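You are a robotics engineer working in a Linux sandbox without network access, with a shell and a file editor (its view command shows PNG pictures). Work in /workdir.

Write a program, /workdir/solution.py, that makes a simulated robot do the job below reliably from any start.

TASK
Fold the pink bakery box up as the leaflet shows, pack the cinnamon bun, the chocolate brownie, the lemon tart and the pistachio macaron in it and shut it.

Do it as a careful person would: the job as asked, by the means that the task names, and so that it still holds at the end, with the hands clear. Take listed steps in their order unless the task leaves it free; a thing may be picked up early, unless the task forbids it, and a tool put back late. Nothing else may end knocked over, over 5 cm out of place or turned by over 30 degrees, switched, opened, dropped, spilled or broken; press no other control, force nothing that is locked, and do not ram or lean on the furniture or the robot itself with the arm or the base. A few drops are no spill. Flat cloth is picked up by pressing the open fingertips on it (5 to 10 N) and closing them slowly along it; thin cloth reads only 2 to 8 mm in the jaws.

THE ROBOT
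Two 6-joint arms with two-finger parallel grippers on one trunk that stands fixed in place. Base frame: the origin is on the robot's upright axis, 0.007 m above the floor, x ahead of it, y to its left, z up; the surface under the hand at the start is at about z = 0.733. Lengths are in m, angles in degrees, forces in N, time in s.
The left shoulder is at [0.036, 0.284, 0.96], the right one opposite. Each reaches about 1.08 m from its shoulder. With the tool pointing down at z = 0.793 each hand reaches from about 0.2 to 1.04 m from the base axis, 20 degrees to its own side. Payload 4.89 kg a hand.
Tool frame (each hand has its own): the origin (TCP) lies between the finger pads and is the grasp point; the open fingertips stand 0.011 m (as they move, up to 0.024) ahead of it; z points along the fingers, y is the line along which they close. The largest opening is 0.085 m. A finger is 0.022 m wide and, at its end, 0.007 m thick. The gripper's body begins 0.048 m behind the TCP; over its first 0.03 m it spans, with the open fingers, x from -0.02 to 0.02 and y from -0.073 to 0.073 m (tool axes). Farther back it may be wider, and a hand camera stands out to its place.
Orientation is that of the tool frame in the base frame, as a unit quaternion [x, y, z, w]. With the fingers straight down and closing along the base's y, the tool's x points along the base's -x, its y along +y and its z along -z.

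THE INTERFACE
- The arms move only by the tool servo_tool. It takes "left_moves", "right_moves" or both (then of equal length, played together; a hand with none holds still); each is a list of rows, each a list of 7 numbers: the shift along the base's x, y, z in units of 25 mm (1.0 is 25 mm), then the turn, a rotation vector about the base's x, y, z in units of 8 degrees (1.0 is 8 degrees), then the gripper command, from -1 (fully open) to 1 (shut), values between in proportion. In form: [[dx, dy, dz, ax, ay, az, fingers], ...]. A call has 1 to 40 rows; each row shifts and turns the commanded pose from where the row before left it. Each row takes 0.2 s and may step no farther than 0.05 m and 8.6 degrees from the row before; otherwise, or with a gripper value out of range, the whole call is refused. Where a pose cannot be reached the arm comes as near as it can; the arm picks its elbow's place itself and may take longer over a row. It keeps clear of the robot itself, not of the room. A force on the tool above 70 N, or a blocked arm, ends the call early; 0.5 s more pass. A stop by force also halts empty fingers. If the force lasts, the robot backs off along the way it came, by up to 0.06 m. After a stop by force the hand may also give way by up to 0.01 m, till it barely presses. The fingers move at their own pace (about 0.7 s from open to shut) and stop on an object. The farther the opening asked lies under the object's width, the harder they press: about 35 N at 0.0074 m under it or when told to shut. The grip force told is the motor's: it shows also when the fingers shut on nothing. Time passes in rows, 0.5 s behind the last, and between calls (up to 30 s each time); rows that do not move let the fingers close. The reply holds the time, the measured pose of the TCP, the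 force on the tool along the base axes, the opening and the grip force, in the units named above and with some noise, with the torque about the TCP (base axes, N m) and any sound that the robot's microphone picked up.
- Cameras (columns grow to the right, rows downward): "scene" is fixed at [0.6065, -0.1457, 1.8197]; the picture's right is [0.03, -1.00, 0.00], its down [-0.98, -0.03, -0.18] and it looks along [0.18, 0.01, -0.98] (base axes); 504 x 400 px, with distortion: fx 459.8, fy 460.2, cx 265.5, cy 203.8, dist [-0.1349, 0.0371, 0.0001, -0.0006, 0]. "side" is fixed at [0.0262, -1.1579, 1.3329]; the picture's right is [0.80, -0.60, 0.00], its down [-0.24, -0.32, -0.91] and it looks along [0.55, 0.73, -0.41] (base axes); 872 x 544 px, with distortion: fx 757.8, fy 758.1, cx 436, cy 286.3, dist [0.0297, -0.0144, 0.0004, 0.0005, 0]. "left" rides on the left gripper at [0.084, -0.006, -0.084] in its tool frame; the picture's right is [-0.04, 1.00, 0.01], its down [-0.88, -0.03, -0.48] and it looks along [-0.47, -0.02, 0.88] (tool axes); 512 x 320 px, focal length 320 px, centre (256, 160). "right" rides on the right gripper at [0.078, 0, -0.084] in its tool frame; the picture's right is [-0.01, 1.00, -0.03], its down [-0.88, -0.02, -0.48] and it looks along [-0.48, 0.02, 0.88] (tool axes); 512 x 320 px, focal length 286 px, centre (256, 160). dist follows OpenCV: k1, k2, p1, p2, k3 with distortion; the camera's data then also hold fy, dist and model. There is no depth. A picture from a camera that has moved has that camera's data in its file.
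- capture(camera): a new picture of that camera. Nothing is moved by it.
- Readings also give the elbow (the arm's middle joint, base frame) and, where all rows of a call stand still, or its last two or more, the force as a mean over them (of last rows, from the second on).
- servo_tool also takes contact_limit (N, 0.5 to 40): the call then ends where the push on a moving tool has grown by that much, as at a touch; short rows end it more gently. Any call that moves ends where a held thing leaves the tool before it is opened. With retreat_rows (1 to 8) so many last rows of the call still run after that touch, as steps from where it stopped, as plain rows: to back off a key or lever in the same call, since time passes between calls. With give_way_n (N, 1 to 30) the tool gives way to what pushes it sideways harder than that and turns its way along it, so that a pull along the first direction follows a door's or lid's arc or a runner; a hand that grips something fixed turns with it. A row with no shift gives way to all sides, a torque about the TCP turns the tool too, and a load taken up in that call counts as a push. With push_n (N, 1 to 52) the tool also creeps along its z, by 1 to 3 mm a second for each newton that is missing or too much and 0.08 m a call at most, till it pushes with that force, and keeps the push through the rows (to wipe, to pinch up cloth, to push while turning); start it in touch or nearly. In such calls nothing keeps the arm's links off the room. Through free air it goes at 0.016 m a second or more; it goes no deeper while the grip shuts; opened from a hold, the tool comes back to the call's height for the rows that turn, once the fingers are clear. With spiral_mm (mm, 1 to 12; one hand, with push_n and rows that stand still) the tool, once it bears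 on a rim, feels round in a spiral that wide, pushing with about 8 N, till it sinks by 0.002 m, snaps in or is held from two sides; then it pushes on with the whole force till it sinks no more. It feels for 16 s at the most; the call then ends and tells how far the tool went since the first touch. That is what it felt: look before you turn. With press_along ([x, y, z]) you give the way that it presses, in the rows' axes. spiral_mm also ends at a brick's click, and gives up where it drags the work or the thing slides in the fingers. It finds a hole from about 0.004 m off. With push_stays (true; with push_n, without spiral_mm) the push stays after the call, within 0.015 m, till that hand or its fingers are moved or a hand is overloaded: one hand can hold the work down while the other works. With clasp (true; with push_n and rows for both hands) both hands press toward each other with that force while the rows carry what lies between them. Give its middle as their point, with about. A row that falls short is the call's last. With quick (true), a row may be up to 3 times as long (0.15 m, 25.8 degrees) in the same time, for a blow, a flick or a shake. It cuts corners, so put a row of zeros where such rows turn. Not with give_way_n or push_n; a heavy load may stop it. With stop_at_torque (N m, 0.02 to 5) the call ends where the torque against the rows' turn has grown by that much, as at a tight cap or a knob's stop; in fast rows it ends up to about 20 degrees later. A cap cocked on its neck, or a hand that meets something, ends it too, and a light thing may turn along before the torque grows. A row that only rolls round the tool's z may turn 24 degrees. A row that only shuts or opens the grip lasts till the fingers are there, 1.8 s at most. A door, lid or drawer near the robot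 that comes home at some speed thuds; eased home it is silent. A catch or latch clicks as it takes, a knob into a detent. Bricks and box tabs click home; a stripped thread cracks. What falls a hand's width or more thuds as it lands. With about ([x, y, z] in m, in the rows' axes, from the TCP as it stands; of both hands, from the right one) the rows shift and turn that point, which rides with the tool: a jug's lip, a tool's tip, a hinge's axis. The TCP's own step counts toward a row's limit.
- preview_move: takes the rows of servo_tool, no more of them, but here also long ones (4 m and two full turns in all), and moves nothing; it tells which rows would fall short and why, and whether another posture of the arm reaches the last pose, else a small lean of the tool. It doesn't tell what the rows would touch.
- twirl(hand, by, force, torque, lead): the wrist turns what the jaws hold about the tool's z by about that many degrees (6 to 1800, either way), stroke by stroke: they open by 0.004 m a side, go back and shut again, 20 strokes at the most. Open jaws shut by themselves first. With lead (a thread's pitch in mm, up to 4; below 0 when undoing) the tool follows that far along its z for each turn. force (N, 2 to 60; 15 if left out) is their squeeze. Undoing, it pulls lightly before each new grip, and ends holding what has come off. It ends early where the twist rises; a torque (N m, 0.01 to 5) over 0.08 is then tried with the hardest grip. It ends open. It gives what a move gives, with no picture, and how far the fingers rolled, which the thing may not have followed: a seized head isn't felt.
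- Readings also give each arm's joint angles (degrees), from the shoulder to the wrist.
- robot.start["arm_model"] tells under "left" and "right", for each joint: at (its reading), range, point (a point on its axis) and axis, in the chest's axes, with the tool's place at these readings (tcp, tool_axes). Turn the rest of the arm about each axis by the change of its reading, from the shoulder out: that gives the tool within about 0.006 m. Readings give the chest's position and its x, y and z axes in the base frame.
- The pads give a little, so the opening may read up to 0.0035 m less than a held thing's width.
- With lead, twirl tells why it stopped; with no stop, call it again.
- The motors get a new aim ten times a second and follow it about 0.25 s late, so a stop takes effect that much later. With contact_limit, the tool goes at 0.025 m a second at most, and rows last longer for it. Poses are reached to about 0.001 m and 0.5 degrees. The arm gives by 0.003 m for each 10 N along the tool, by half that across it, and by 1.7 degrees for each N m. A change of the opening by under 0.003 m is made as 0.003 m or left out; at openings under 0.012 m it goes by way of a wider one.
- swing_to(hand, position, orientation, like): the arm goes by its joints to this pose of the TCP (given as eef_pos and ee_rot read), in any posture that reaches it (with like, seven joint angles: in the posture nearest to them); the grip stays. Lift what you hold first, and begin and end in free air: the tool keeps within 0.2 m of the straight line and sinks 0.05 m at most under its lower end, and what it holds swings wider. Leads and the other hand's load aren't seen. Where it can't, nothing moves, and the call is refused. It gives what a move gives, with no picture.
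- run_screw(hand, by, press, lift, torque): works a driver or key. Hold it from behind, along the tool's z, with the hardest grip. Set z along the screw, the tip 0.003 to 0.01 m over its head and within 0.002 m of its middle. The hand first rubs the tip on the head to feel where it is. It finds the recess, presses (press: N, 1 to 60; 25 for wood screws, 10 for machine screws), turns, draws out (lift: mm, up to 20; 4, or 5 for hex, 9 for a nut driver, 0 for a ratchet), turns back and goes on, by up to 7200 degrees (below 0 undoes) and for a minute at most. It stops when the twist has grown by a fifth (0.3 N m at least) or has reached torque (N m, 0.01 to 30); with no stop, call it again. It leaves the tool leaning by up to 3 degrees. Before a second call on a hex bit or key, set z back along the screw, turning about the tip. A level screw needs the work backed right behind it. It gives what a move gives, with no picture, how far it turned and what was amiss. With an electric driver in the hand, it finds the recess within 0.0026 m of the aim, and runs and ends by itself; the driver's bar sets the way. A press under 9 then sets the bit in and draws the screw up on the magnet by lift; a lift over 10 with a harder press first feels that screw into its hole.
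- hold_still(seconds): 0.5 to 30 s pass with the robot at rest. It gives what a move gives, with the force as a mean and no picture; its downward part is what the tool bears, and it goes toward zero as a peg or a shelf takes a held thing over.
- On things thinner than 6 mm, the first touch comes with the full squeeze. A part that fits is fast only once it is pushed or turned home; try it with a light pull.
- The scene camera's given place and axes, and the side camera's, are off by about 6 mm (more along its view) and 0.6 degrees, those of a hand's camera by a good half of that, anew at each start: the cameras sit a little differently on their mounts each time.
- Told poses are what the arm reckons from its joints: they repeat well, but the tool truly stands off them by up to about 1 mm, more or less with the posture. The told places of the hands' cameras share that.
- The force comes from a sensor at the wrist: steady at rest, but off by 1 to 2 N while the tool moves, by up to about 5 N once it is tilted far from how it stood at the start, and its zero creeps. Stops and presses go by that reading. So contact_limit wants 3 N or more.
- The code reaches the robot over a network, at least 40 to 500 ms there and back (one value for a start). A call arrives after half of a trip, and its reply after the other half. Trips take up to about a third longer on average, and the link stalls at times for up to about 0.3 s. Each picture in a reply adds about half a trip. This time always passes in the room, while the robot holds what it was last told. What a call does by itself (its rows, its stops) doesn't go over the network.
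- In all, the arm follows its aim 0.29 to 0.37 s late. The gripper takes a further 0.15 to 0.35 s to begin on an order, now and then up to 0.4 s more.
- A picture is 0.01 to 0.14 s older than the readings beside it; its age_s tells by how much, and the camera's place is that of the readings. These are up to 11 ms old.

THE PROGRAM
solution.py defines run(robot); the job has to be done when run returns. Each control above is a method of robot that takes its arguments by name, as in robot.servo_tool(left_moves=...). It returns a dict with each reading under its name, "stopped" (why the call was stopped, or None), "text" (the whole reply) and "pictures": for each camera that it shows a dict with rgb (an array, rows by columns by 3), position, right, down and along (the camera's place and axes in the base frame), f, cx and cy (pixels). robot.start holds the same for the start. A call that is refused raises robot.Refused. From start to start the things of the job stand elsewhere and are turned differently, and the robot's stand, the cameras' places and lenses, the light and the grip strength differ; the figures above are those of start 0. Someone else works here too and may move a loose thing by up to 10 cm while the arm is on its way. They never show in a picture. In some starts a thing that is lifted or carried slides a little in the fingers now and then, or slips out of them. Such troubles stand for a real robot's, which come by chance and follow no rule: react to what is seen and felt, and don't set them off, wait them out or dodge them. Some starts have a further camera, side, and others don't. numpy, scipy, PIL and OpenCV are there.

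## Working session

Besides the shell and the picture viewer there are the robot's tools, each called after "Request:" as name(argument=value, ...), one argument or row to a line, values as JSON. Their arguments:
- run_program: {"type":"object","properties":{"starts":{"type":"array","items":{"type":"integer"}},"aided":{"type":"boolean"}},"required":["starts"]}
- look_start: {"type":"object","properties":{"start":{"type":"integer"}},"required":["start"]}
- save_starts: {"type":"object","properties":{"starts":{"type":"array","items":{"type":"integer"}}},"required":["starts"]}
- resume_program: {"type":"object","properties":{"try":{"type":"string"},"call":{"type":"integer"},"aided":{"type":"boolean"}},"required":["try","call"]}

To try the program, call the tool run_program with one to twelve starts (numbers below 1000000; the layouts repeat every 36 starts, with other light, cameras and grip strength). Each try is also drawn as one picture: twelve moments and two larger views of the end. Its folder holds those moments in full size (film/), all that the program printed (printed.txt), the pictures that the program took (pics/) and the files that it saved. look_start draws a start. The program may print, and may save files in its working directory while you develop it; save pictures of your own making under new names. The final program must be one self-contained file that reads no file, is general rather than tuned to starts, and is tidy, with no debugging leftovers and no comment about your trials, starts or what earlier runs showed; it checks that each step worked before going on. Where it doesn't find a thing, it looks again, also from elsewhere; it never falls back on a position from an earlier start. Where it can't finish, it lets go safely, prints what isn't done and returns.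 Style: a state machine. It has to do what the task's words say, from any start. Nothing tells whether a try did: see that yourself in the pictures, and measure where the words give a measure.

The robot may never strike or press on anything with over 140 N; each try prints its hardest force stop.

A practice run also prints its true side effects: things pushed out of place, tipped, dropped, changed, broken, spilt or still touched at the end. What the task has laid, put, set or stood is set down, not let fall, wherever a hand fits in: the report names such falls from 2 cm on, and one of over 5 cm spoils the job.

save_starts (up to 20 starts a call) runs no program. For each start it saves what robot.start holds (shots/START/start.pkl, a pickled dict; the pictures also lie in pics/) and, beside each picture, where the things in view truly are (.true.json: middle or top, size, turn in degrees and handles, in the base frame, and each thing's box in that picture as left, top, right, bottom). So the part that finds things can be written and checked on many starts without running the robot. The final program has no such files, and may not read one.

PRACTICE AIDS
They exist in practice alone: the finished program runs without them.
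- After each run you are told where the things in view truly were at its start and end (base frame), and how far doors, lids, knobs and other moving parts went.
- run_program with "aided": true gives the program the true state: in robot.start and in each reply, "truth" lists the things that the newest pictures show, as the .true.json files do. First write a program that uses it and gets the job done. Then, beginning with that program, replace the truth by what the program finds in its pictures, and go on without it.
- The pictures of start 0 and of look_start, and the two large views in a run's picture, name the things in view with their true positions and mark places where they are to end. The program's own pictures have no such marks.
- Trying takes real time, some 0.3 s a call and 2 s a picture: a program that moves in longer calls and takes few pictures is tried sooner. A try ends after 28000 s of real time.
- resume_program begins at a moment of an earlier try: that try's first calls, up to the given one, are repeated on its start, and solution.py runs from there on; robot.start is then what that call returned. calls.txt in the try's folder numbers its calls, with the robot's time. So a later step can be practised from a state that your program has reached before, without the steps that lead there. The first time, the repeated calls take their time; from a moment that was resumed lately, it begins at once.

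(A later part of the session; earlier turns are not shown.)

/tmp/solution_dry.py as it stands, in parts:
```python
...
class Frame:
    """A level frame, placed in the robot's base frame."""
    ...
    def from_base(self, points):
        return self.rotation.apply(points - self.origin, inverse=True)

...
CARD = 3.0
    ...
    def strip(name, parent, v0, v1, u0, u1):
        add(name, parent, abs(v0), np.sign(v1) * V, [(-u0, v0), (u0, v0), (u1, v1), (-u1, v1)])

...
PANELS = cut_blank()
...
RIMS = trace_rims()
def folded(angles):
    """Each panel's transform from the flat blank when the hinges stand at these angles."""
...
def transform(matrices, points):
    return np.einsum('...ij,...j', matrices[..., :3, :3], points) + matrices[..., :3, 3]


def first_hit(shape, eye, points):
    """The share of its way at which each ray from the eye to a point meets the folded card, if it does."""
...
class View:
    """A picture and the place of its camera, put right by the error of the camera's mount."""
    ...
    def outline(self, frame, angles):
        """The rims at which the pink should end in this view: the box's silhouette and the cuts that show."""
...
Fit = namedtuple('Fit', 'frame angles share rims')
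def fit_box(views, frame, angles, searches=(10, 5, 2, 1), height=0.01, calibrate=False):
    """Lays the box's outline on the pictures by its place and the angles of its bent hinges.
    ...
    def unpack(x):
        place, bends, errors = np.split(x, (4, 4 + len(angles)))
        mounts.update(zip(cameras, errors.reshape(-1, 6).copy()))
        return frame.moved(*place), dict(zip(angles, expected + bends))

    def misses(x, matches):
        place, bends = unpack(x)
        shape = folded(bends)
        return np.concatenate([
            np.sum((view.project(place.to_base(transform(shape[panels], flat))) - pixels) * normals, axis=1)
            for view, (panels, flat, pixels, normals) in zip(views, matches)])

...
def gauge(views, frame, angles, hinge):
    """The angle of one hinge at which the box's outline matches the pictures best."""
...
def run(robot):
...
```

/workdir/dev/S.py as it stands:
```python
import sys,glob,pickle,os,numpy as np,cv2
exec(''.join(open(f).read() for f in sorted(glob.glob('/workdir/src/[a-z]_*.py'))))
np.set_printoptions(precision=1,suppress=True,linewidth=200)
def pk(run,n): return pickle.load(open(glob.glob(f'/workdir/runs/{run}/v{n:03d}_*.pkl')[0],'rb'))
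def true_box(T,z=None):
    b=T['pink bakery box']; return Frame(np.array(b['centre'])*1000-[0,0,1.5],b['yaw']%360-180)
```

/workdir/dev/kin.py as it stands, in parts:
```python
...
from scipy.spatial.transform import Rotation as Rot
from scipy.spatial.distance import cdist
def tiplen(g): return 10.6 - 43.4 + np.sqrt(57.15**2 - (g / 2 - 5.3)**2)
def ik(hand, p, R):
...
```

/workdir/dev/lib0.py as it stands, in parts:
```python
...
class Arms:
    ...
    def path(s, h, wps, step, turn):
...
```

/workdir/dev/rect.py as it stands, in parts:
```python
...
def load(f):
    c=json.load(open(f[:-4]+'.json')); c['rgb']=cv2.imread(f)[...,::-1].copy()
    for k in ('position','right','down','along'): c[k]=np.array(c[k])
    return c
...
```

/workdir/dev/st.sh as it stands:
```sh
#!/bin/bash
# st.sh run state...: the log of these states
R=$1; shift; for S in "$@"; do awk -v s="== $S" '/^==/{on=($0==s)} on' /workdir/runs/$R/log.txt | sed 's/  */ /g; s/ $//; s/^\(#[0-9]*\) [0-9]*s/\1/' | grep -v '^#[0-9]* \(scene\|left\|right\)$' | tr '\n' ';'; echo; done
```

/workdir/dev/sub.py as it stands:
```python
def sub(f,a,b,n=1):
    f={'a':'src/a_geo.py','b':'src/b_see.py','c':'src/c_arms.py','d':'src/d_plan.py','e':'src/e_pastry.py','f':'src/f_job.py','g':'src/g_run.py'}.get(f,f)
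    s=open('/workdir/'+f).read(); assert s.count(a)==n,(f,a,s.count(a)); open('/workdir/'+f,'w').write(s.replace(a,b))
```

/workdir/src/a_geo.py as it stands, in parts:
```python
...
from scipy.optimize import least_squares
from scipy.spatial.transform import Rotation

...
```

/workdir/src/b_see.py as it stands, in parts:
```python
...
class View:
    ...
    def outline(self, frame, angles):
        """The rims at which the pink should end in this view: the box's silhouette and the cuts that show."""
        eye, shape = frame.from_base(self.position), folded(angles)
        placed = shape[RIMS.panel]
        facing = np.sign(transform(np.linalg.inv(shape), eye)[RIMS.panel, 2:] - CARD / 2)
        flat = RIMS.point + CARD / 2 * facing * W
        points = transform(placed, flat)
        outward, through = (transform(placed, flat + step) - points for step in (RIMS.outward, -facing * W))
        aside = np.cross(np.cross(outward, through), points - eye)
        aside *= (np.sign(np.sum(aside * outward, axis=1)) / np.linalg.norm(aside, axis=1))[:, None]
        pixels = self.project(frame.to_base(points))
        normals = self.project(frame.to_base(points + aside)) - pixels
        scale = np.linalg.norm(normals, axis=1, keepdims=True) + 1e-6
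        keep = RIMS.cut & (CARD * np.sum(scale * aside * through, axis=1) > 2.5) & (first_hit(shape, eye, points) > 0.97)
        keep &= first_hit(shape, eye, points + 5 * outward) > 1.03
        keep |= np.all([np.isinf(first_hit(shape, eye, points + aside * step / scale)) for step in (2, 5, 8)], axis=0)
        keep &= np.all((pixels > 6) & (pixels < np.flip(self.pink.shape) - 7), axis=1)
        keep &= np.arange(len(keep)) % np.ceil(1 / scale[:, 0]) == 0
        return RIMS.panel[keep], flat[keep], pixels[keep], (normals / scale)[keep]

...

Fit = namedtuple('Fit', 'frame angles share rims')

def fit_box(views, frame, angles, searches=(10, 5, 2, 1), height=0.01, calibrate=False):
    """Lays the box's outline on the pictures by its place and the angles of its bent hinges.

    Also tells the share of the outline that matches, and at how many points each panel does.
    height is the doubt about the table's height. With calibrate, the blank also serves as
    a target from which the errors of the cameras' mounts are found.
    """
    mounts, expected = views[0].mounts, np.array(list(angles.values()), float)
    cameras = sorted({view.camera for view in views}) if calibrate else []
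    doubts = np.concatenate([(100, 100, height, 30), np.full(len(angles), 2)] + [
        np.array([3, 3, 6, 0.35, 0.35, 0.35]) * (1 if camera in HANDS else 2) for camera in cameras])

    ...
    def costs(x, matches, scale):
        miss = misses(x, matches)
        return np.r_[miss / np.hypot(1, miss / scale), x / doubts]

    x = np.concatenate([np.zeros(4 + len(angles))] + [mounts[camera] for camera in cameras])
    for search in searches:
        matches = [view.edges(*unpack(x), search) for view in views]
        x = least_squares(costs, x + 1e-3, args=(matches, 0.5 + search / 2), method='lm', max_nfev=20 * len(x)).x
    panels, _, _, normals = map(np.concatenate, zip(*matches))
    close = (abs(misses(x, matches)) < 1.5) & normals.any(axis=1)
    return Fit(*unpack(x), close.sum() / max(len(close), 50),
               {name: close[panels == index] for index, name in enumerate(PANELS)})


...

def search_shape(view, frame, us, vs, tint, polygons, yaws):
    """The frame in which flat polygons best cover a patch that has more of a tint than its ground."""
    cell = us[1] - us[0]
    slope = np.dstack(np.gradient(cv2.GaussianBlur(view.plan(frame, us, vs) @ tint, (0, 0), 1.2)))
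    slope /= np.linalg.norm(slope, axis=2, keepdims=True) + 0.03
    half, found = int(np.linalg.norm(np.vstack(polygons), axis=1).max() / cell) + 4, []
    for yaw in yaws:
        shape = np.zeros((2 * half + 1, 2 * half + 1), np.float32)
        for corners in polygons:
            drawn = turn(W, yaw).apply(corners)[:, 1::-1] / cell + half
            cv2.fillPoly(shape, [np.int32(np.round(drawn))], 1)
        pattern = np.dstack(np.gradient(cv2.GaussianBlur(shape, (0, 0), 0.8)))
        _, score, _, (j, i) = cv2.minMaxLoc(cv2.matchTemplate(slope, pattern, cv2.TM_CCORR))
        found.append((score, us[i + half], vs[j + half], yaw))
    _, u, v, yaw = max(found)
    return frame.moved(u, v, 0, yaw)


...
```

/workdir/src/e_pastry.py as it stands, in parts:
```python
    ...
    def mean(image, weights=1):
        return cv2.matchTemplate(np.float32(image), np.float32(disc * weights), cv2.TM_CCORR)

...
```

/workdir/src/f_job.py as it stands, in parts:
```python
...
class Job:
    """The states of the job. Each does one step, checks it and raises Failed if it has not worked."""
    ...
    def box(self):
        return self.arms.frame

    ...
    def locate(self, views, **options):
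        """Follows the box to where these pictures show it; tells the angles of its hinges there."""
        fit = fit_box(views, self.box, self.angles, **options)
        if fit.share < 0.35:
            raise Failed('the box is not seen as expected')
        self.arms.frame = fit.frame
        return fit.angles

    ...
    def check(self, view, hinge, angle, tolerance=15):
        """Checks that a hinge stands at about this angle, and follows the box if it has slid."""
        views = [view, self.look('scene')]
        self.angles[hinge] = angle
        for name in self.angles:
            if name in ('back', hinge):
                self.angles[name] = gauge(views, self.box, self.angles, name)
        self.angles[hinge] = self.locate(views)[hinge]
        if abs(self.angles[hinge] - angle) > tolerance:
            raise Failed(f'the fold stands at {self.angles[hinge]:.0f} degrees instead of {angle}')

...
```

View /workdir/v/a.png

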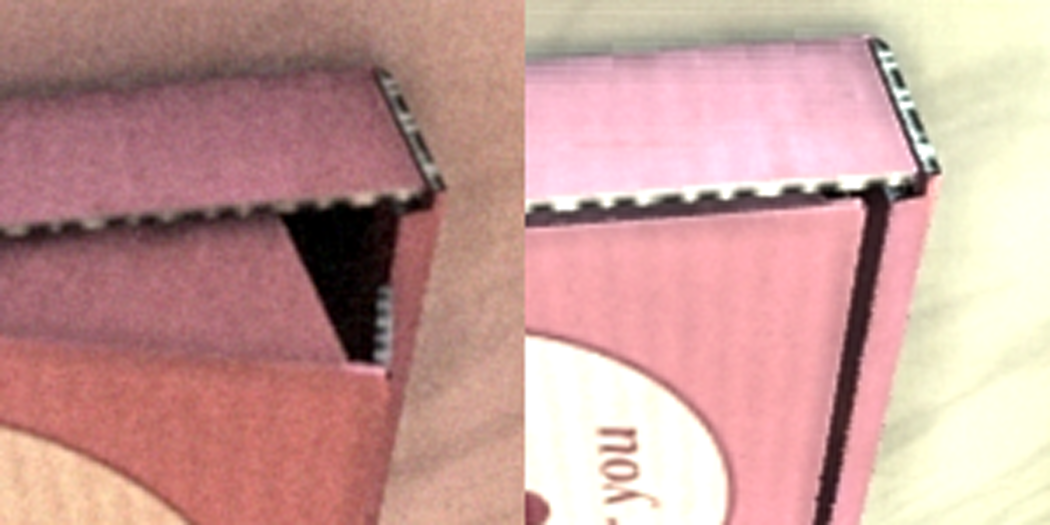

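```bash
cd /workdir/dev && export OMP_NUM_THREADS=1 && cat > t10.py <<'EOF'
"""t10.py run:n,n ... : draws the outline at the true pose (cyan) with found edges"""
from S import *
N={('side',-1):'RS',('side',1):'LS',('ear',-1,1):'RFE',('ear',1,1):'LFE',('ear',-1,-1):'RBE',('ear',1,-1):'LBE','front':'FW','top':'WT','inner':'IW','back':'BW','lid':'LID','flap':'FLAP',('wing',-1):'RW',('wing',1):'LW'}
def draw(r,n):
    d=pk(r,n); v=View(d['camera'],d['picture'],d['mounts']); B=true_box(d['T']); A={k:d['ang'].get(x,0) for k,x in N.items()}
    if A['back']<1: A['back']=d['angles'].get('back',0)
    im=np.array(v.picture['rgb'])[...,::-1]; im=np.uint8(np.clip(im*(240/np.percentile(im,99)),0,255)); p=v.pink; g=cv2.cvtColor(np.uint8(np.clip((p-np.median(p))*300+110,0,255)),cv2.COLOR_GRAY2BGR)
    for a in v.outline(B,A)[2]: cv2.circle(im,tuple(int(round(t)) for t in a),1,(255,255,0),-1)
    return np.hstack([im,g])
if __name__=='__main__':
    cv2.imwrite('../v/a.png',np.vstack([draw(a.split(':')[0],int(n)) for a in sys.argv[1:] for n in a.split(':')[1].split(',')]))
EOF
grep -B4 "locate" ../runs/043_start2/log.txt | grep -A1 -E "^#(35[0-9]|36[0-9]) .* left" | head; ls ../runs/043_start24 | grep -E "v35"; ls ../runs/043_start34 | grep -E "v(28|32)"; ls ../runs/043_start2 | grep -E "v3[56]"; python3 t10.py 043_start2:$(ls ../runs/043_start2 | grep -E "v3[56].*left" | head -1 | cut -c2-4),296 043_start24:355 043_start34:285
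```

```text
#361 962s left  
   locate 2,-2,0 0.4 share 0.75 [-6,0,0 0 0]
v355_right.pkl
v358_right.pkl
v285_right.pkl
v286_scene.pkl
v321_right.pkl
v324_scene.pkl
v325_scene.pkl
v327_left.pkl
v329_left.pkl
v351_right.pkl
v352_scene.pkl
v359_scene.pkl
v361_left.pkl
v363_left.pkl
v366_left.pkl
```

View /workdir/v/a.png

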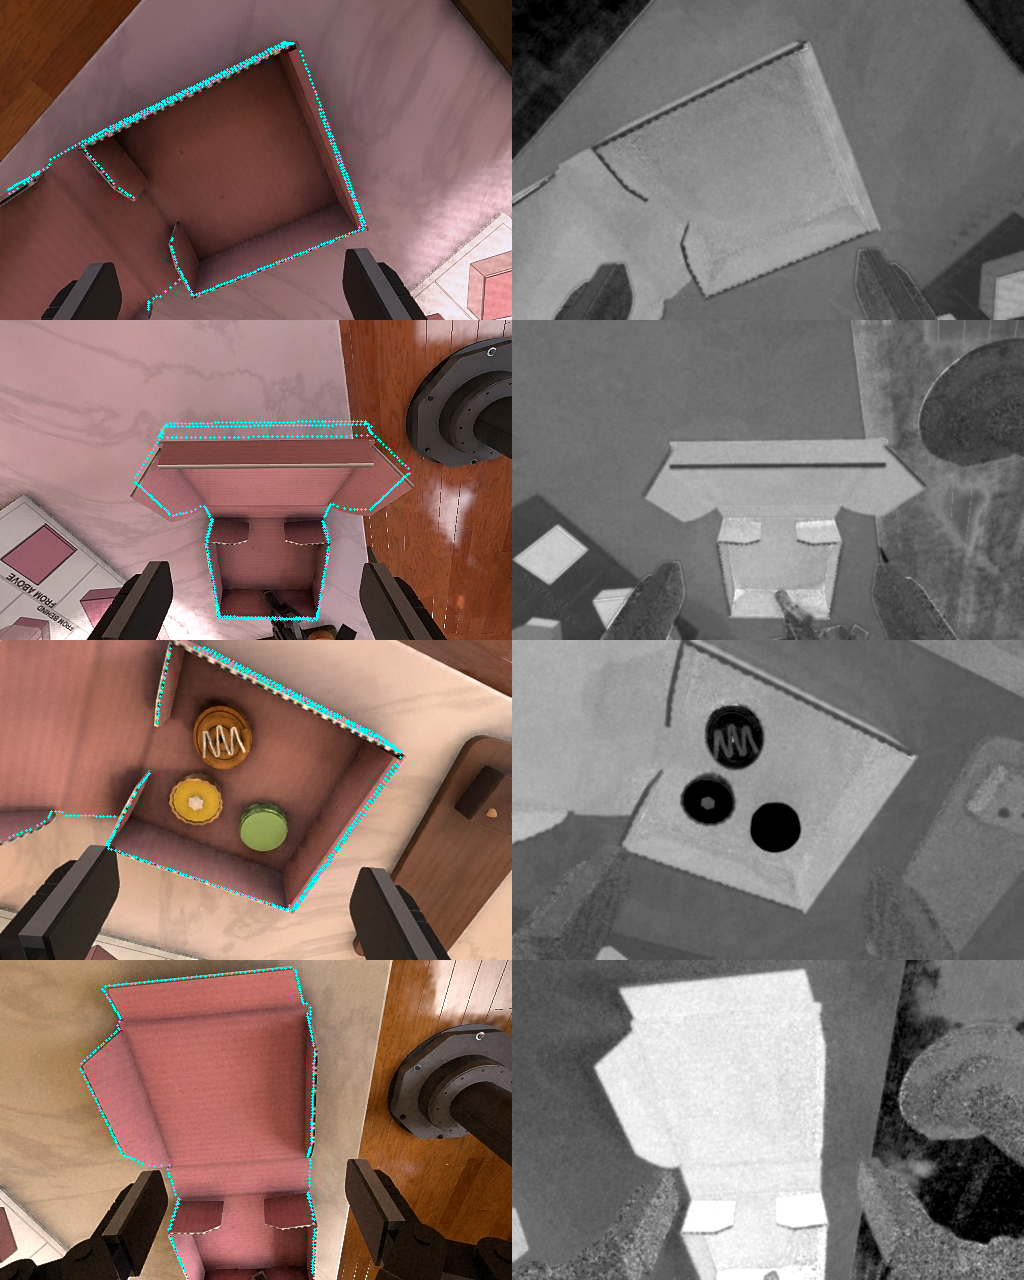

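```bash
cd /workdir/dev && export OMP_NUM_THREADS=1 && cat > t11.py <<'EOF'
"""t11.py runglob [states]: replays Job.check / locate on saved pictures; -n negative cases"""
from t10 import *
from multiprocessing import Pool
C={'raise_near_side':(('side',-1),80),'raise_far_side':(('side',1),80),'turn_far_back_ear':(('ear',1,-1),88),'turn_near_back_ear':(('ear',-1,-1),88),'turn_far_front_ear':(('ear',1,1),88),'turn_near_front_ear':(('ear',-1,1),88),'raise_front':('front',30),'square_far_back_ear':(('ear',1,-1),92),'square_near_back_ear':(('ear',-1,-1),92),'raise_back':('back',37),'bend_near_wing':(('wing',-1),50),'bend_far_wing':(('wing',1),50),'bend_flap':('flap',50),'lay_lid_flat':('back',0),'crease_near_wing':(('wing',-1),97),'crease_far_wing':(('wing',1),97),'raise_lid':('back',37),'shut_lid':('lid',92)}
NEG={'raise_near_side':'raise_far_side','raise_far_side':'turn_far_back_ear','turn_near_front_ear':'raise_front','raise_back':'bend_near_wing','bend_near_wing':'bend_far_wing','bend_far_wing':'bend_flap','bend_flap':'lay_lid_flat','lay_lid_flat':'crease_near_wing','crease_near_wing':'crease_far_wing','crease_far_wing':'raise_lid','place_tray':'raise_back'}
fm=lambda x:','.join(f'{v:.0f}' for v in np.round(x)+0.)
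class J(Job):
    def __init__(s,d,scene): s.arms=type('A',(),{})(); s.arms.frame=Frame(*d['box']); s.angles=dict(d['angles']); s.scene=scene
    def look(s,c): return s.scene
def one(run):
    D=[(int(os.path.basename(f)[1:4]),pickle.load(open(f,'rb'))) for f in sorted(glob.glob(run+'/v*.pkl'))]; out=[]; vw=lambda d:View(d['camera'],d['picture'],d['mounts'])
    for k,((i,a),(j,b)) in enumerate(zip(D,D[1:]+D[-1:])):
        st=a['state']; st=NEG.get(st) if '-n' in sys.argv else st
        if a['camera']=='scene' or (states and not any(x in str(st) for x in states)): continue
        job=J(a,vw(b)); B=true_box(a['T']); note=''
        if st in C and j==i+1 and b['camera']=='scene':
            h,x=C[st]; B=true_box(b['T'])
            try: job.check(vw(a),h,x,999)
            except Failed: note='!'
            note+=f"{job.angles.get(h,-99):.0f}/{b['ang'].get(N[h],0):.0f}"
        elif st in ('pack_pastry','check_contents') or (st=='find_pastries' and D[k-1][1]['camera']=='scene'):
            job.arms.frame=Frame([*B.origin[:2]+(3,-2),job.box.origin[2]],B.yaw+.5)
            try: job.locate([vw(a)])
            except Failed: note='!'
        else: continue
        out.append((st,note,np.r_[job.box.from_base(B.origin)[:2],B.yaw-job.box.yaw],run.split('start')[1]+f'#{i}'))
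    return out
states=[a for a in sys.argv[2:] if a[0]!='-']
if __name__=='__main__':
    R=sum(Pool(2).map(one,sorted(glob.glob('/workdir/runs/'+sys.argv[1]))),[])
    for st in dict.fromkeys(r[0] for r in R):
        L=[r for r in R if r[0]==st]; E=np.array([r[2] for r in L])
        print(st,' '.join(r[1] for r in L).strip(),*([] if '-n' in sys.argv else ['| mean',fm(E.mean(0)*10),'sd',fm(E.std(0)*10),*[f'{r[3]}({fm(r[2])})' for r in L if abs(r[2]).max()>3.5]]))
EOF
python3 - <<'EOF'
from sub import sub
sub('b','''        keep = RIMS.cut & (CARD * np.sum(scale * aside * through, axis=1) > 2.5) & (first_hit(shape, eye, points) > 0.97)
        keep &= first_hit(shape, eye, points + 5 * outward) > 1.03
        keep |= np.all([np.isinf(first_hit(shape, eye, points + aside * step / scale)) for step in (2, 5, 8)], axis=0)
        keep &= np.all((pixels > 6) & (pixels < np.flip(self.pink.shape) - 7), axis=1)
        keep &= np.arange(len(keep)) % np.ceil(1 / scale[:, 0]) == 0
        return''','''        cuts = RIMS.cut & (CARD * np.sum(scale * aside * through, axis=1) > 2)
        cuts &= (first_hit(shape, eye, points) > 0.97) & (first_hit(shape, eye, points + 5 * outward) > 1.03)
        free = np.all([np.isinf(first_hit(shape, eye, points + aside * step / scale)) for step in (2, 5, 8)], axis=0)
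        free &= np.all(cdist(pixels, pixels[cuts]) > 12, axis=1)
        keep = np.flatnonzero((cuts | free) & np.all((pixels > 6) & (pixels < np.flip(self.pink.shape) - 7), axis=1))
        keep = keep[np.unique(pixels[keep] // 4, axis=0, return_index=True)[1]]
        return''')
sub('a','from scipy.spatial.transform','from scipy.spatial.distance import cdist\nfrom scipy.spatial.transform')
sub('b',"'frame angles share rims'","'frame angles share support'")
sub('b',"""    panels, _, _, normals = map(np.concatenate, zip(*matches))
    close = (abs(misses(x, matches)) < 1.5) & normals.any(axis=1)
    return Fit(*unpack(x), close.sum() / max(len(close), 50),
               {name: close[panels == index] for index, name in enumerate(PANELS)})
""","""    close = (abs(misses(x, matches)) < 1.5) & np.concatenate([match[3].any(axis=1) for match in matches])
    return Fit(*unpack(x), close.sum() / max(len(close), 50), np.sum(close - 0.3))
""")
sub('b',"and at how many points each panel does","and a score by which to compare fits")
sub('b','''def search_shape(''','''def fit_hinge(views, frame, angles, hinge):
    """Fits the box with a hinge as expected, unless the pictures clearly show it at another angle."""
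    expected, gauged = fit_box(views, frame, angles), gauge(views, frame, angles, hinge)
    other = fit_box(views, frame, {**angles, hinge: gauged})
    return other if other.support > expected.support + 8 else expected


def search_shape(''')
sub('f','''        self.angles[hinge] = angle
        for name in self.angles:
            if name in ('back', hinge):
                self.angles[name] = gauge(views, self.box, self.angles, name)
        self.angles[hinge] = self.locate(views)[hinge]
''','''        self.angles[hinge] = angle
        for name in self.angles:
            if name in ('back', hinge):
                self.angles[name] = fit_hinge(views, self.box, self.angles, name).angles[name]
        self.locate(views)
''')
EOF
time python3 t11.py '043*'; python3 t11.py '043*' -n
```

```text
raise_near_side 79/80 78/78 79/78 77/79 79/80 79/79 | mean 1,-7,2 sd 10,8,3
raise_far_side 82/81 80/80 81/81 79/80 81/80 81/81 | mean -1,1,-1 sd 4,8,3
turn_far_back_ear 85/86 86/87 86/87 85/86 85/86 85/86 | mean 9,-9,0 sd 5,7,4
turn_near_back_ear 86/88 87/87 86/88 86/88 85/87 87/87 | mean 4,-8,0 sd 8,7,3
turn_far_front_ear 87/86 85/84 86/84 88/87 86/84 86/86 | mean 7,-6,-2 sd 8,4,3
turn_near_front_ear 88/86 88/85 87/85 87/84 89/86 88/86 | mean 8,-13,0 sd 4,4,4
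raise_front 25/24 29/27 30/28 25/23 26/25 28/26 | mean 7,-5,-2 sd 7,3,4
square_far_back_ear 95/97 95/97 91/95 93/96 92/95 92/94 | mean 8,-14,0 sd 10,4,3
square_near_back_ear 93/95 94/96 93/97 94/97 94/97 96/98 | mean 3,-15,2 sd 10,8,3
raise_back 39/-0 39/0 37/-0 38/-0 38/-0 38/-0 | mean 6,-1,2 sd 13,12,3
bend_near_wing 37/39 44/45 45/44 42/42 43/43 42/41 | mean 1,-24,1 sd 13,6,5
bend_far_wing 53/54 58/58 55/58 54/57 47/48 55/58 | mean 1,-21,-1 sd 14,9,3
bend_flap 47/49 50/51 49/50 47/49 48/49 47/49 34/38 45/49 | mean 4,-7,0 sd 8,8,3
lay_lid_flat -0/32 0/0 1/-0 0/-0 1/30 0/-0 | mean 0,-13,1 sd 16,5,3
crease_near_wing 92/91 91/90 92/90 98/97 91/91 91/90 91/91 | mean 9,-16,-1 sd 15,5,3
crease_far_wing 92/91 94/94 94/94 93/94 88/88 94/94 | mean 6,-12,1 sd 13,5,4
raise_lid 39/32 37/-0 39/-0 40/-0 38/-0 37/-0 | mean -5,-27,-1 sd 20,16,1 2#351(-5,-6,0)
find_pastries  | mean 0,-19,-4 sd 19,16,2 34#314(1,-4,0) 5#299(-5,0,0) 5#328(2,-5,0) 5#342(-4,-5,0)
pack_pastry  | mean 6,-6,-2 sd 9,5,4
check_contents  | mean 14,-15,-2 sd 7,13,3 9#427(2,-4,0)
shut_lid 83/79 90/54 91/56 92/92 | mean 10,-16,2 sd 9,33,4 24#420(0,-4,0) 28#474(0,-6,0)
raise_far_side -0/0 -0/0 -1/0 1/0 1/0 0/0
turn_far_back_ear 88/-1 10/-1 88/-1 88/-0 55/-1 86/-1
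raise_front 1/0 0/0 0/0 1/0 1/0 1/0
raise_back 0/-0 0/-0 0/-0 0/-0 0/-0 0/0
bend_near_wing 50/0 -0/0 47/0 50/0 25/0 49/0
bend_far_wing 0/0 50/0 -7/0 50/0 50/0 51/0
bend_flap 50/1 49/1 49/1 49/1 2/1 26/1
lay_lid_flat 31/-0 28/32 28/0 31/-0 29/-0 30/-0 20/30 36/-0
crease_near_wing 42/39 47/45 40/44 44/42 42/43 47/41
crease_far_wing 55/54 57/58 52/58 56/58 49/56 26/48 56/58
raise_lid -0/32 1/-0 -0/-0 0/-0 1/-0 -0/-0
real	4m38.726s
user	9m1.399s
sys	0m0.377s
```

```bash
cd /workdir/dev && export OMP_NUM_THREADS=1 && python3 - <<'EOF'
from t10 import *
AB = {'right side':'RS','left side':'LS','right front ear':'RFE','left front ear':'LFE','right back ear':'RBE','left back ear':'LBE','front wall':'FW','wall top':'WT','inner wall':'IW','back wall':'BW','lid':'LID','lid flap':'FLAP','right lid wing':'RW','left lid wing':'LW'}; BA={v:'pink bakery box '+k for k,v in AB.items()}
F={};E={}
runs=[[pickle.load(open(f,'rb')) for f in sorted(glob.glob(r+'/v*.pkl'))] for r in glob.glob('../runs/043*')]
for D in runs:
    d=[d for d in D if d['state']=='place_blank'][-1]; B=true_box(d['T'])
    for k,n in N.items(): F.setdefault(k,[]).append(B.from_base(np.array(d['T'][BA[n]]['centre'])*1000))
for D in runs:
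  for d in [d for d in D if d['state']=='find_pastries' and d['camera']=='scene'][:1]:
    B=true_box(d['T']); M=dict(zip(PANELS,folded({k:d['ang'][n] for k,n in N.items()})))
    for k,n in N.items(): E.setdefault(k,[]).append(B.from_base(np.array(d['T'][BA[n]]['centre'])*1000)-transform(M[k],np.mean(F[k],0)))
for k,n in N.items(): print(n,np.mean(F[k],0),np.mean(E[k],0))
EOF
./st.sh 043_start2 raise_front | sed 's/g85\/0//g' | cut -c1-3300; ./st.sh 043_start9 raise_front| sed 's/g85\/0//g'; ./st.sh 038_start10 raise_front| sed 's/g85\/0//g'; ./st.sh 043_start34 roll_front | cut -c1-1500
```

```text
RS [-113.4   -0.1    1.5] [-0.1 -0.1 -0.1]
LS [112.8   0.1   1.5] [-0.3  0.3  0.5]
RFE [-113.4  117.6    1.5] [-0.3  0.  -0.2]
LFE [112.8 117.8   1.5] [ 0.1 -0.   0.2]
RBE [-113.1 -117.6    1.5] [0.1 0.2 0. ]
LBE [ 112.7 -117.4    1.5] [0.2 0.2 0.3]
FW [ -0.2 118.3   1.5] [ 0.   0.3 -0. ]
WT [ -0.1 148.    1.5] [-0.2 -0.1 -0. ]
IW [ -0.5 177.5   1.5] [ 0.1  0.2 -0.4]
BW [  -0.2 -118.2    1.5] [ 0.5 -0.1  0.3]
LID [  -0.1 -231.1    1.5] [0.7 0.1 0.1]
FLAP [  -0.  -339.6    1.5] [0.4 0.2 0.1]
RW [-102.7 -234.7    1.5] [ 0.4 -0.3 -0.1]
LW [ 102.7 -234.8    1.5] [ 0.3  0.3 -0.1]
== raise_front;#118 L(0,144,92) F(-1,-1,0) ;#119 L(0,144,16) F(0,0,1) ;#120 L(1,144,9) F(1,1,2) g85/2 STOP;#121 L(-1,167,14) F(1,-1,0) ;#122 L(0,163,6) F(0,1,2) g85/1;#123 L(0,158,6) F(0,3,2) g85/1 STOP;#124 L(0,158,6) F(0,10,4) g85/1;#125 L(0,157,6) F(0,11,5) g85/1;#126 L(0,157,6) F(-1,13,5) g85/1;#127 L(0,146,37) F(-1,11,4) g85/2 [0,-3,0 0 0] IW19 WT17;#128 L(0,168,33) F(0,-1,0)  IW5 WT3;#129 L(0,164,6) F(1,3,6) g85/2;#130 L(0,156,6) F(0,2,2) g85/1 STOP;#131 L(0,156,6) F(-1,10,6) g85/2;#132 L(0,156,6) F(0,14,6) g85/2;#133 L(0,156,6) F(0,14,7) g85/1;#134 L(0,155,6) F(-2,17,7) g85/2;#135 L(0,134,46) F(0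,6,3) g85/1 IW24 WT30;#136 L(-1,167,39) F(0,-1,0)  IW9 WT12;#137 L(-1,164,6) F(0,3,7) g85/1;#138 L(0,152,6) F(0,1,4) g85/1 STOP;#139 L(0,152,6) F(-2,8,8) g85/2;#140 L(0,151,6) F(-2,17,10) g85/1;#141 L(0,130,43) F(0,4,1) g85/1 [1,-5,0 0 0] IW21 FW9 WT28;#142 L(0,167,38) F(0,-1,0)  IW9 FW-0 WT12;#143 L(0,164,6) F(0,5,9) g85/1;#144 L(1,152,6) F(1,5,8) g85/1; FAILED the finger did not meet the card's edge;raise_front#117 FAILED the finger did not meet the card's edge [1,-5,0 0 0] IW9 WT12;#145 R(0,-47,99) F(0,-1,0) g0/20;#146 R(-1,-47,147) F(0,-1,0) g0/21;#147 R(-471,-177,280) F(0,0,0) ;#148 L(0,150,157) F(1,-1,0)  [1,-7,0 0 0];#149 L(-142,605,275) F(0,0,1) ;== raise_front;#151 R(1,-48,101) F(-1,-1,1) g0/31 [-2,-1,0 0 0];#152 R(1,-49,14) F(0,-1,1) g0/32;#153 R(1,-49,6) F(-7,3,35) g0/29;#154 L(-1,143,89) F(0,0,0) ;#155 L(-1,144,13) F(1,0,2) g85/1 IW2 WT2;#156 L(0,144,9) F(0,1,3) g85/1 STOP IW-0 WT0;#157 L(0,167,14) F(1,-1,0)  IW6 WT7;#158 L(0,163,7) F(1,2,3) ;#159 L(0,157,6) F(1,3,1) g85/1 STOP;#160 L(1,156,6) F(1,10,4) g85/1 [-1,-2,0 0 0];#161 L(0,156,6) F(3,12,4) g85/1;#162 L(1,155,6) F(1,15,5) g85/1 [-1,-3,0 0 0];#163 L(0,143,37) F(1,4,1) g85/1 IW17 FW5 WT22;#164 L(0,167,33) F(0,-1,0)  IW9 FW0 WT10;#165 L(0,163,6) F(1,2,4) g85/1;#166 L(0,154,6) F(0,1,2) g85/2 STOP;#167 L(0,153,6) F(-3,9,5) g85/2;#168 L(0,153,6) F(-2,13,6) g85/1;#169 L(0,153,6) F(-3,13,6) g85/1;#170 L(0,153,6) F(-1,15,6) g85/2 [0,-3,0 0 0];#171 L(0,139,37) F(0,4,0) g85/1 [-1,-4,0 0 0] IW17 FW8 WT22;#172 L(0,168,33) F(0,-1,0)  IW9 FW0 WT10;#173 L(1,163,6) F(-1,2,4) g85/1;#174 L(0,153,6) F(1,2,2) g85/1 STOP;#175 L(0,152,6) F(1,10,5) g85/1;#176 L(1,152,6) F(0,15,6) g85/2;#177 L(0,139,37) F(2,3,0) g85/1 IW17 FW8 WT21;#178 L(0,167,33) F(0,-1,-1)  IW9 FW0 WT10;#179 L(0,163,6) F(0,3,4) g85/2;#180 L(0,153,6) F(0,2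,2) g85/1 STOP;#181 L(1,152,6) F(1,10,7) g85/1;#182 L(0,152,6) F(-1,16,8) g85/2;#183 L(0,131,45) F(2,4,1) g85/1 IW21 FW10 WT26;#184 L(0,167,40) F(0,0,1)  IW8 FW-0 WT10;#185 L(0,163,6) F(1,3,6) g85/1;#186 L(0,153,7) F(1,0,4) g85/1 STOP;#187 L(0,152,6) F(0,11,6) g85/1;#188 L(0,152,6) F(-1,16,7) g85/2;#189 L(0,131,44) F(1,4,1) g85/1 IW21 FW8 WT27;#190 L(0,168,39) F(0,-1,0)  IW8 FW-0 WT11;#191 L(0,163,6) F(0,3,5) g85/2;#192 L(0,152,6) F(0,2,4) g85/1 STOP;#193 L(0,152,6) F(-2,9,8) g85/1;#194 L(0,152,6) F(-1,15,7) g85/1;#195 L(0,130,43) F(0,3,2) g85/1 IW21 FW8 WT27;#196 L(0,167,39) F(0,0,0)  IW8 FW-0 WT11;#197 L(0,67,96) F(1,3,2) g85/1 IW21 FW55 WT29;#198 L(0,165,126) F(0,0,0)  IW9 FW24 WT13;#199 L(-83,165,139) F(1,-1,0) ; locate 0,-4,0 0.8 share 0.75 [0,0,0 0 0];raise_front#150 ~26 [0,0,0 0 0] FW24;
== raise_front;#118 L(-1,144,93) F(0,-1,0) ;#119 L(0,145,17) F(0,-1,0) ;#120 L(0,145,10) F(0,-1,2)  STOP;#121 L(-1,167,15) F(0,-1,0) ;#122 L(0,163,7) F(0,1,2) ;#123 L(0,159,6) F(-1,1,1)  STOP;#124 L(0,159,7) F(1,6,2) ;#125 L(0,159,7) F(-2,14,4)  [1,-2,0 0 0];#126 L(1,147,39) F(0,9,3)  [2,-2,0 0 0] WT19 IW18;#127 L(0,167,35) F(0,-1,0)  WT5 IW4;#128 L(0,163,7) F(0,2,3) ;#129 L(0,158,7) F(-1,1,2)  STOP;#130 L(1,157,7) F(-2,7,4) ;#131 L(1,157,7) F(-1,10,3) ;#132 L(1,157,7) F(-2,14,3) ;#133 L(1,136,46) F(1,5,2)  [2,-3,0 0 0] FW2 WT33 IW19;#134 L(0,167,40) F(0,-1,0)  FW-0 WT13 IW6;#135 L(0,67,98) F(1,2,3) g85/1 FW60 WT29 IW15;#136 L(-1,165,129) F(0,-1,0)  FW26 WT14 IW7;#137 L(-84,165,141) F(0,-1,0) ; locate 1,-2,0 0.3 share 0.68 [1,-1,0 0 0];raise_front#117 ~29 FW26 WT14 IW7;
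== raise_front;#118 L(0,144,92) F(1,0,-1) ;#119 L(-1,145,16) F(1,0,-1) ;#120 L(-1,144,11) F(1,-1,0)  STOP;#121 L(1,167,16) F(1,0,-1) ;#122 L(1,163,8) F(1,2,2) g85/1;#123 L(1,160,8) F(1,2,0) g85/1 STOP;#124 L(1,159,8) F(1,8,2) g85/1;#125 L(1,159,8) F(0,11,3) g85/1;#126 L(1,159,8) F(3,11,3) g85/1 [0,-1,2 0 0];#127 L(0,159,8) F(2,11,3) g85/1;#128 L(1,158,8) F(0,13,3) g85/2;#129 L(0,133,66) F(1,0,-1)  IW-2 WT3;#130 L(-1,168,60) F(1,0,-1) ;#131 L(-1,164,8) F(1,1,2) g85/1;#132 L(0,159,8) F(1,1,0) g85/1 STOP;#133 L(0,158,7) F(-2,10,5) g85/1;#134 L(0,158,8) F(-1,9,5) g85/1;#135 L(0,158,7) F(-2,12,5) g85/2;#136 L(0,105,94) F(1,3,0) g85/1 [0,-2,2 0 0] IW13 WT29 FW36;#137 L(-1,167,86) F(1,0,-1)  IW0 WT11 FW12;#138 L(-1,66,98) F(1,2,-2) g85/1 IW6 WT20 FW69;#139 L(0,165,129) F(1,0,-1)  IW1 WT12 FW31; off [0,-2,2 0 0];raise_front#117 WT12 FW31;
== roll_front;#152 R(0,-44,100) F(1,-1,0) g0/28 [0,-1,0 -1 0];#153 R(0,-92,100) F(1,-1,0) g80/0;#154 R(1,-92,43) F(1,-2,12) g64/3 RS91 LS92 FW16;#155 L(0,222,128) F(-2,-1,-1) g0/25;#156 L(0,222,46) F(-1,-2,0) g0/25;#157 L(-1,106,102) F(0,1,0) g0/26 RFE89 IW29 FW65 WT16 LFE89;#158 L(-2,59,28) F(0,-4,3) g0/25 IW89 FW90 WT68;#159;#160 L(0,89,123) F(-1,-2,-1) g0/26 IW52 FW51 WT39;#161 L(-1,102,113) F(-2,-2,0) g85/0;#162 L(-1,102,36) F(-2,-1,-1) g85/0;#163 L(-1,56,63) F(-2,3,-1) g85/1 FW90;#164 L(-1,70,55) F(0,0,-1) g53/1 [1,-7,0 -1 0] RBE92 LBE89 FW82;#165 L(-2,70,47) F(-3,4,0) g55/18 [1,-9,0 -2 0] RBE93 IW70 LBE90 FW70 WT26;#166 L(-1,71,44) F(-2,3,6) g54/18 IW76;#167 L(-1,73,41) F(-3,6,13) g53/28 IW91 WT15;#168 L(-1,77,35) F(-3,8,13) g52/33 IW98 FW66 WT20;#169 L(-1,78,34) F(-4,5,18) g52/32 IW101;#170 L(-1,79,33) F(2,-5,18) g52/32;#171 L(-2,80,32) F(2,-14,18) g52/32 [1,-8,0 -1 0];#172 L(-2,80,32) F(2,-13,19) g52/32; FAILED the rolled wall is not between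 the jaws;roll_front#151 FAILED the rolled wall is not between the jaws [1,-8,0 -1 0] RBE94 RFE90 RS92 IW100 LBE91 LS92 FW65 WT20 LFE90; stop: stopped in row 3 (right hand): the held thing left the tool; the comma;#173 R(0,-91,124) F(1,-2,0) g62/0 STOP [1,-7,0 -1 0] RBE88 IW99 LBE87;#174 R(-1,-92,151) F(0,-1,0) g62/0;#175 R(-359,-220,276) F(1,-1,0) g85/0 WT22;#176 L(-5,82,37) F(-2,-1,0) g75/0 RFE84 RS79 IW59 LS80 FW51 WT31 LFE87;#177 L(-5,82,137) F(-1,-1,-1) g75/0;#178 L(-4,82,157) F(-1,-1,-1) g75/0;#179 L(-423,626,274) F(0,-1,1) g
```

```bash
cd /workdir/dev && for r in 043_start2 043_start9 043_start28 038_start10 038_start2; do ./st.sh $r roll_front | tr ';' '\n' | grep -E "^#[0-9]+ L" | sed -n '3,14p' | sed 's/^#[0-9]* L//; s/ g0\/[0-9]*//; s/ g85\/0//; s/[RL][FB]E[0-9]*//g; s/[RL]S[0-9]*//g; s/  */ /g' | tr '\n' ';'; echo; done; ./st.sh 043_start9 lock_front crease_near_wing bend_near_wing bend_far_wing | sed 's/ g0\/[0-9]*//g'; ./st.sh 038_start10 crease_wing-1 | sed 's/ g0\/[0-9]*//g'; grep -A7 "^def on_wing" ../runs/038_start10/solution.py /tmp/src_old/d_plan.py -h
```

```text
(0,106,101) F(0,1,1) [0,-4,1 0 1] IW17 FW65 WT24 ;(0,60,28) F(-1,-4,4) [0,-4,0 0 0] IW93 FW89 WT70;(1,89,122) F(0,-1,-1) IW54 FW50 WT40;(1,102,113) F(0,-1,0);(1,103,35) F(1,0,0);(0,56,63) F(-1,3,0) g85/1 FW86;(1,70,54) F(1,2,0) g54/1 [0,-6,0 0 0] FW82;(1,69,46) F(-1,1,0) g50/0 IW63 WT47;(1,70,38) F(1,1,2) g48/2 IW70 FW80 WT53;(1,70,32) F(0,-1,4) g44/1 IW82 FW82 WT49;(1,72,25) F(1,-2,3) g38/2 IW100 FW86 WT42;(0,78,18) F(0,-2,2) g30/1 [0,-4,0 0 0] IW104 FW88 WT53;
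(-1,105,103) F(-1,1,0) [1,-3,1 0 1] FW67 WT26 IW13 ;(-1,59,30) F(0,-4,5) [1,-3,0 0 0] FW90 WT70 IW88;(0,89,124) F(0,-1,0) FW51 WT41 IW51;(-1,102,114) F(0,-1,0);(-1,102,36) F(0,-1,1);(-1,56,64) F(-1,2,1) FW89;(0,66,56) F(0,1,0) g60/1 STOP [1,-8,0 0 0] FW84;(0,70,57) F(1,0,0) g54/0 [2,-11,1 0 1] FW76 WT42 IW55;(0,69,49) F(-1,-1,1) g51/0 [2,-11,0 0 0] WT50 IW62;(0,68,43) F(0,-2,4) g48/2 IW70;(0,68,41) F(0,-2,2) g45/3 STOP FW78 WT39 IW87;(0,69,38) F(2,-8,10) g45/5 [2,-10,0 0 0] WT36 IW91;
(-1,106,103) F(0,2,2) [2,-2,0 0 0] FW66 WT22 IW18 ;(-1,61,28) F(-1,-5,5) FW90 WT70 IW92;(0,90,124) F(-1,0,1) FW51 WT40 IW54;(-1,102,113) F(-1,0,1);(-1,103,36) F(-1,0,1);(-1,57,63) F(-2,2,2) g85/2 [2,-2,1 0 0] FW88;(0,70,55) F(-1,0,1) g53/0 [2,-6,1 -1 0] FW82 ;(-1,69,47) F(-1,1,1) g51/1 [2,-6,0 -1 0] WT47 IW63;(-1,69,39) F(-1,1,3) g50/1 FW78 WT53 IW71;(0,69,34) F(-2,-3,6) g44/2 FW82 WT41 IW89;(-1,71,27) F(-1,-1,1) g37/2 STOP [3,-5,0 -1 0] FW85 WT44 IW96;(0,74,25) F(-2,-2,2) g37/0 [3,-3,0 -1 0] WT52 IW90;
(-1,59,30) F(0,-3,3) [0,0,2 0 0] BW0 IW83 WT70 FW90;(-1,90,124) F(1,0,-2) IW49 WT41 FW51;(-1,103,37) F(1,0,-2);(-1,58,64) F(1,5,-1) g85/2 FW90;(-1,70,56) F(2,1,-1) g53/0 [1,-6,2 0 0] FW84;(-1,69,48) F(2,1,0) g49/1 IW59 WT50;(-1,70,40) F(1,1,0) g49/0 IW65 WT56 FW81;(0,70,35) F(1,0,3) g44/1 IW75;(0,73,27) F(2,-2,0) g37/1 STOP IW91 WT52 FW86;(0,75,25) F(1,-1,0) g38/1 [1,-5,2 -1 0] IW87 WT57;(0,79,20) F(1,-1,1) g30/1 [2,-3,2 0 0] IW93 WT63 FW88;(0,83,17) F(1,-1,-1) g19/2 [1,-1,2 -1 0] IW102 WT66;
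(-1,60,30) F(0,-5,5) [0,0,1 0 0] IW53 FW89 WT98;(0,90,124) F(0,-1,-1) IW30 FW51 WT58;(0,103,37) F(0,-1,1);(-1,58,64) F(1,4,0) FW90;(0,70,55) F(1,1,0) g54/0 [1,-6,1 0 0] FW84 ;(0,69,47) F(0,0,1) g49/1 IW34 WT72;(-1,70,40) F(1,0,2) g49/1 IW39 WT78;(-1,70,33) F(1,-4,3) g44/2 IW52 WT77;(-1,73,28) F(1,-2,4) g38/2 IW68 FW86 WT73;(-1,77,21) F(1,-3,4) g30/2 [1,-5,1 0 0] IW76 FW88 WT79;(-1,82,18) F(0,-5,4) g20/2 [0,-2,1 0 0] IW82 WT84 ;(-1,86,18) F(0,-6,5) g16/21 [0,1,1 0 0] IW97 WT74 ;
== lock_front;#164 R(0,-93,113) F(1,0,0) g61/0 LBE86;#165 R(64,95,65) F(1,-1,2) [3,-1,0 0 0];#166 R(64,95,65) F(-1,-1,10);#167 R(64,95,65) F(-3,0,16);#168 L(0,88,16) F(0,-1,0) g12/0 RS88 LS88 WT69 IW109;#169 L(0,89,16) F(3,-2,0) g9/27;#170 R(64,95,64) F(-5,0,23);#171 L(0,89,16) F(0,-1,0) g12/0 heard: click, click WT80 IW99;#172 L(0,89,16) F(-3,-1,0) g10/27;#173 R(20,-40,139) F(1,-1,-1) [4,-1,0 0 0];lock_front#163 [4,-1,0 0 0] RS89 LS89 WT81 IW99;
== crease_near_wing;#243 L(-1,87,15) F(-6,0,13) g10/29 [4,-2,0 0 0];#244 R(-146,-225,101) F(1,-1,-1) [5,-2,0 0 0];#245 R(-146,-225,10) F(1,0,-1);#246 R(-51,-225,16) F(1,0,6) [8,-1,0 2 0] RW150 LID0;#247 RW152;#248 R(-112,-225,105) F(1,0,-1) [7,-1,0 1 0] RW91 LID2;#249 R(-20,-268,158) F(1,0,0) g85/0; locate 5,0,0 0.7 share 0.64 [2,-1,0 0 0];crease_near_wing#242 ~94 [2,-1,0 0 0] RW91;
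== bend_near_wing;#203 L(-1,87,16) F(-6,-1,13) g10/30 [3,-2,0 0 0];#204 R(-133,-171,164) F(1,0,0) g61/0;#205 R(-133,-252,87) F(3,-1,-1) g61/0;#206 R(-120,-243,98) F(2,-1,-2) g20/0 LID4;#207 R(-98,-224,129) F(0,-2,0) g7/16 [7,-1,0 1 0] RW50;#208 R(-69,-225,129) F(0,-2,0) g7/16 [8,-1,0 1 0] RW84 LID7;#209 R(-95,-228,122) F(2,-1,-1) g44/0 [7,-1,0 1 0] RW41 LID5;#210 R(-94,-130,180) F(0,0,-1) g44/0;#211 R(-2,-260,243) F(1,0,-1) g84/0; locate 5,-1,0 0.5 share 0.61 [2,-1,0 1 0];bend_near_wing#202 ~43 [2,-1,0 1 0] RW41;
== bend_far_wing;#214 L(0,88,16) F(-6,1,11) g10/29 [4,-1,0 0 0];#215 R(130,-170,164) F(0,0,0) g62/0 [4,-2,0 0 0];#216 R(131,-252,86) F(1,0,-1) g62/0;#217 R(116,-244,98) F(4,1,-2) g21/1;#218 R(94,-225,128) F(3,0,-3) g5/12 LID3 LW75;#219 R(66,-225,128) F(4,0,-3) g3/9 [4,-2,1 0 1] LW117;#220 R(91,-229,122) F(2,0,-1) g44/0 [4,-2,0 0 0] LW58;#221 R(91,-132,179) F(1,0,-1) g44/0;#222 R(-2,-261,242) F(1,0,-1) g85/0; locate 3,0,0 -0.8 share 0.90 [1,-2,0 0 0];bend_far_wing#213 ~57 [1,-2,0 0 0] LID3 LW58;
== crease_wing-1;#224 L(0,88,12) F(-3,2,6) g10/27 [1,0,1 0 0];#225 R(-143,-224,105) F(1,1,0) [1,-1,1 0 0];#226 R(-143,-224,16) F(0,1,0);#227 R(-52,-224,14) F(2,1,6) [4,0,1 1 0] RW160 LID0;#228 RW162;#229 R(-114,-224,108) F(0,1,0) [3,-1,1 1 0] RW97 LID2; off [3,-1,1 1 0];crease_wing-1#223 RW97;
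def on_wing(side, bend, rows=1):
    """The shut fingers against a wing of the lid, which lies flat."""
    out = side * U
    point = (82 * out - 235 * V + CARD / 2 * W + 37 * arc(out, W, bend) + CARD / 2 * arc(out, W, bend - 90)
             + np.interp(bend, (30, 90, 135), (26, 13, 7)) * out)
    return at(point, stance(90, -90, 15), rows=rows, x=HALF_FINGER)


--
def on_wing(side, bend, rows=1):
    """The shut fingers against a wing of the lid, which lies flat."""
    out = side * U
    rim = 82 * out - 235 * V + CARD / 2 * W + 46 * arc(out, W, bend) + CARD / 2 * arc(out, W, bend - 90)
    point = (rim - np.interp(bend, (60, 110), (13, 9)) * arc(out, W, max(bend, 90))
             + np.interp(bend, (25, 35, 90, 135), (22, 13, 13, 7)) * out)
    return at(point, stance(90, -90, 15), rows=rows, x=HALF_FINGER)
```

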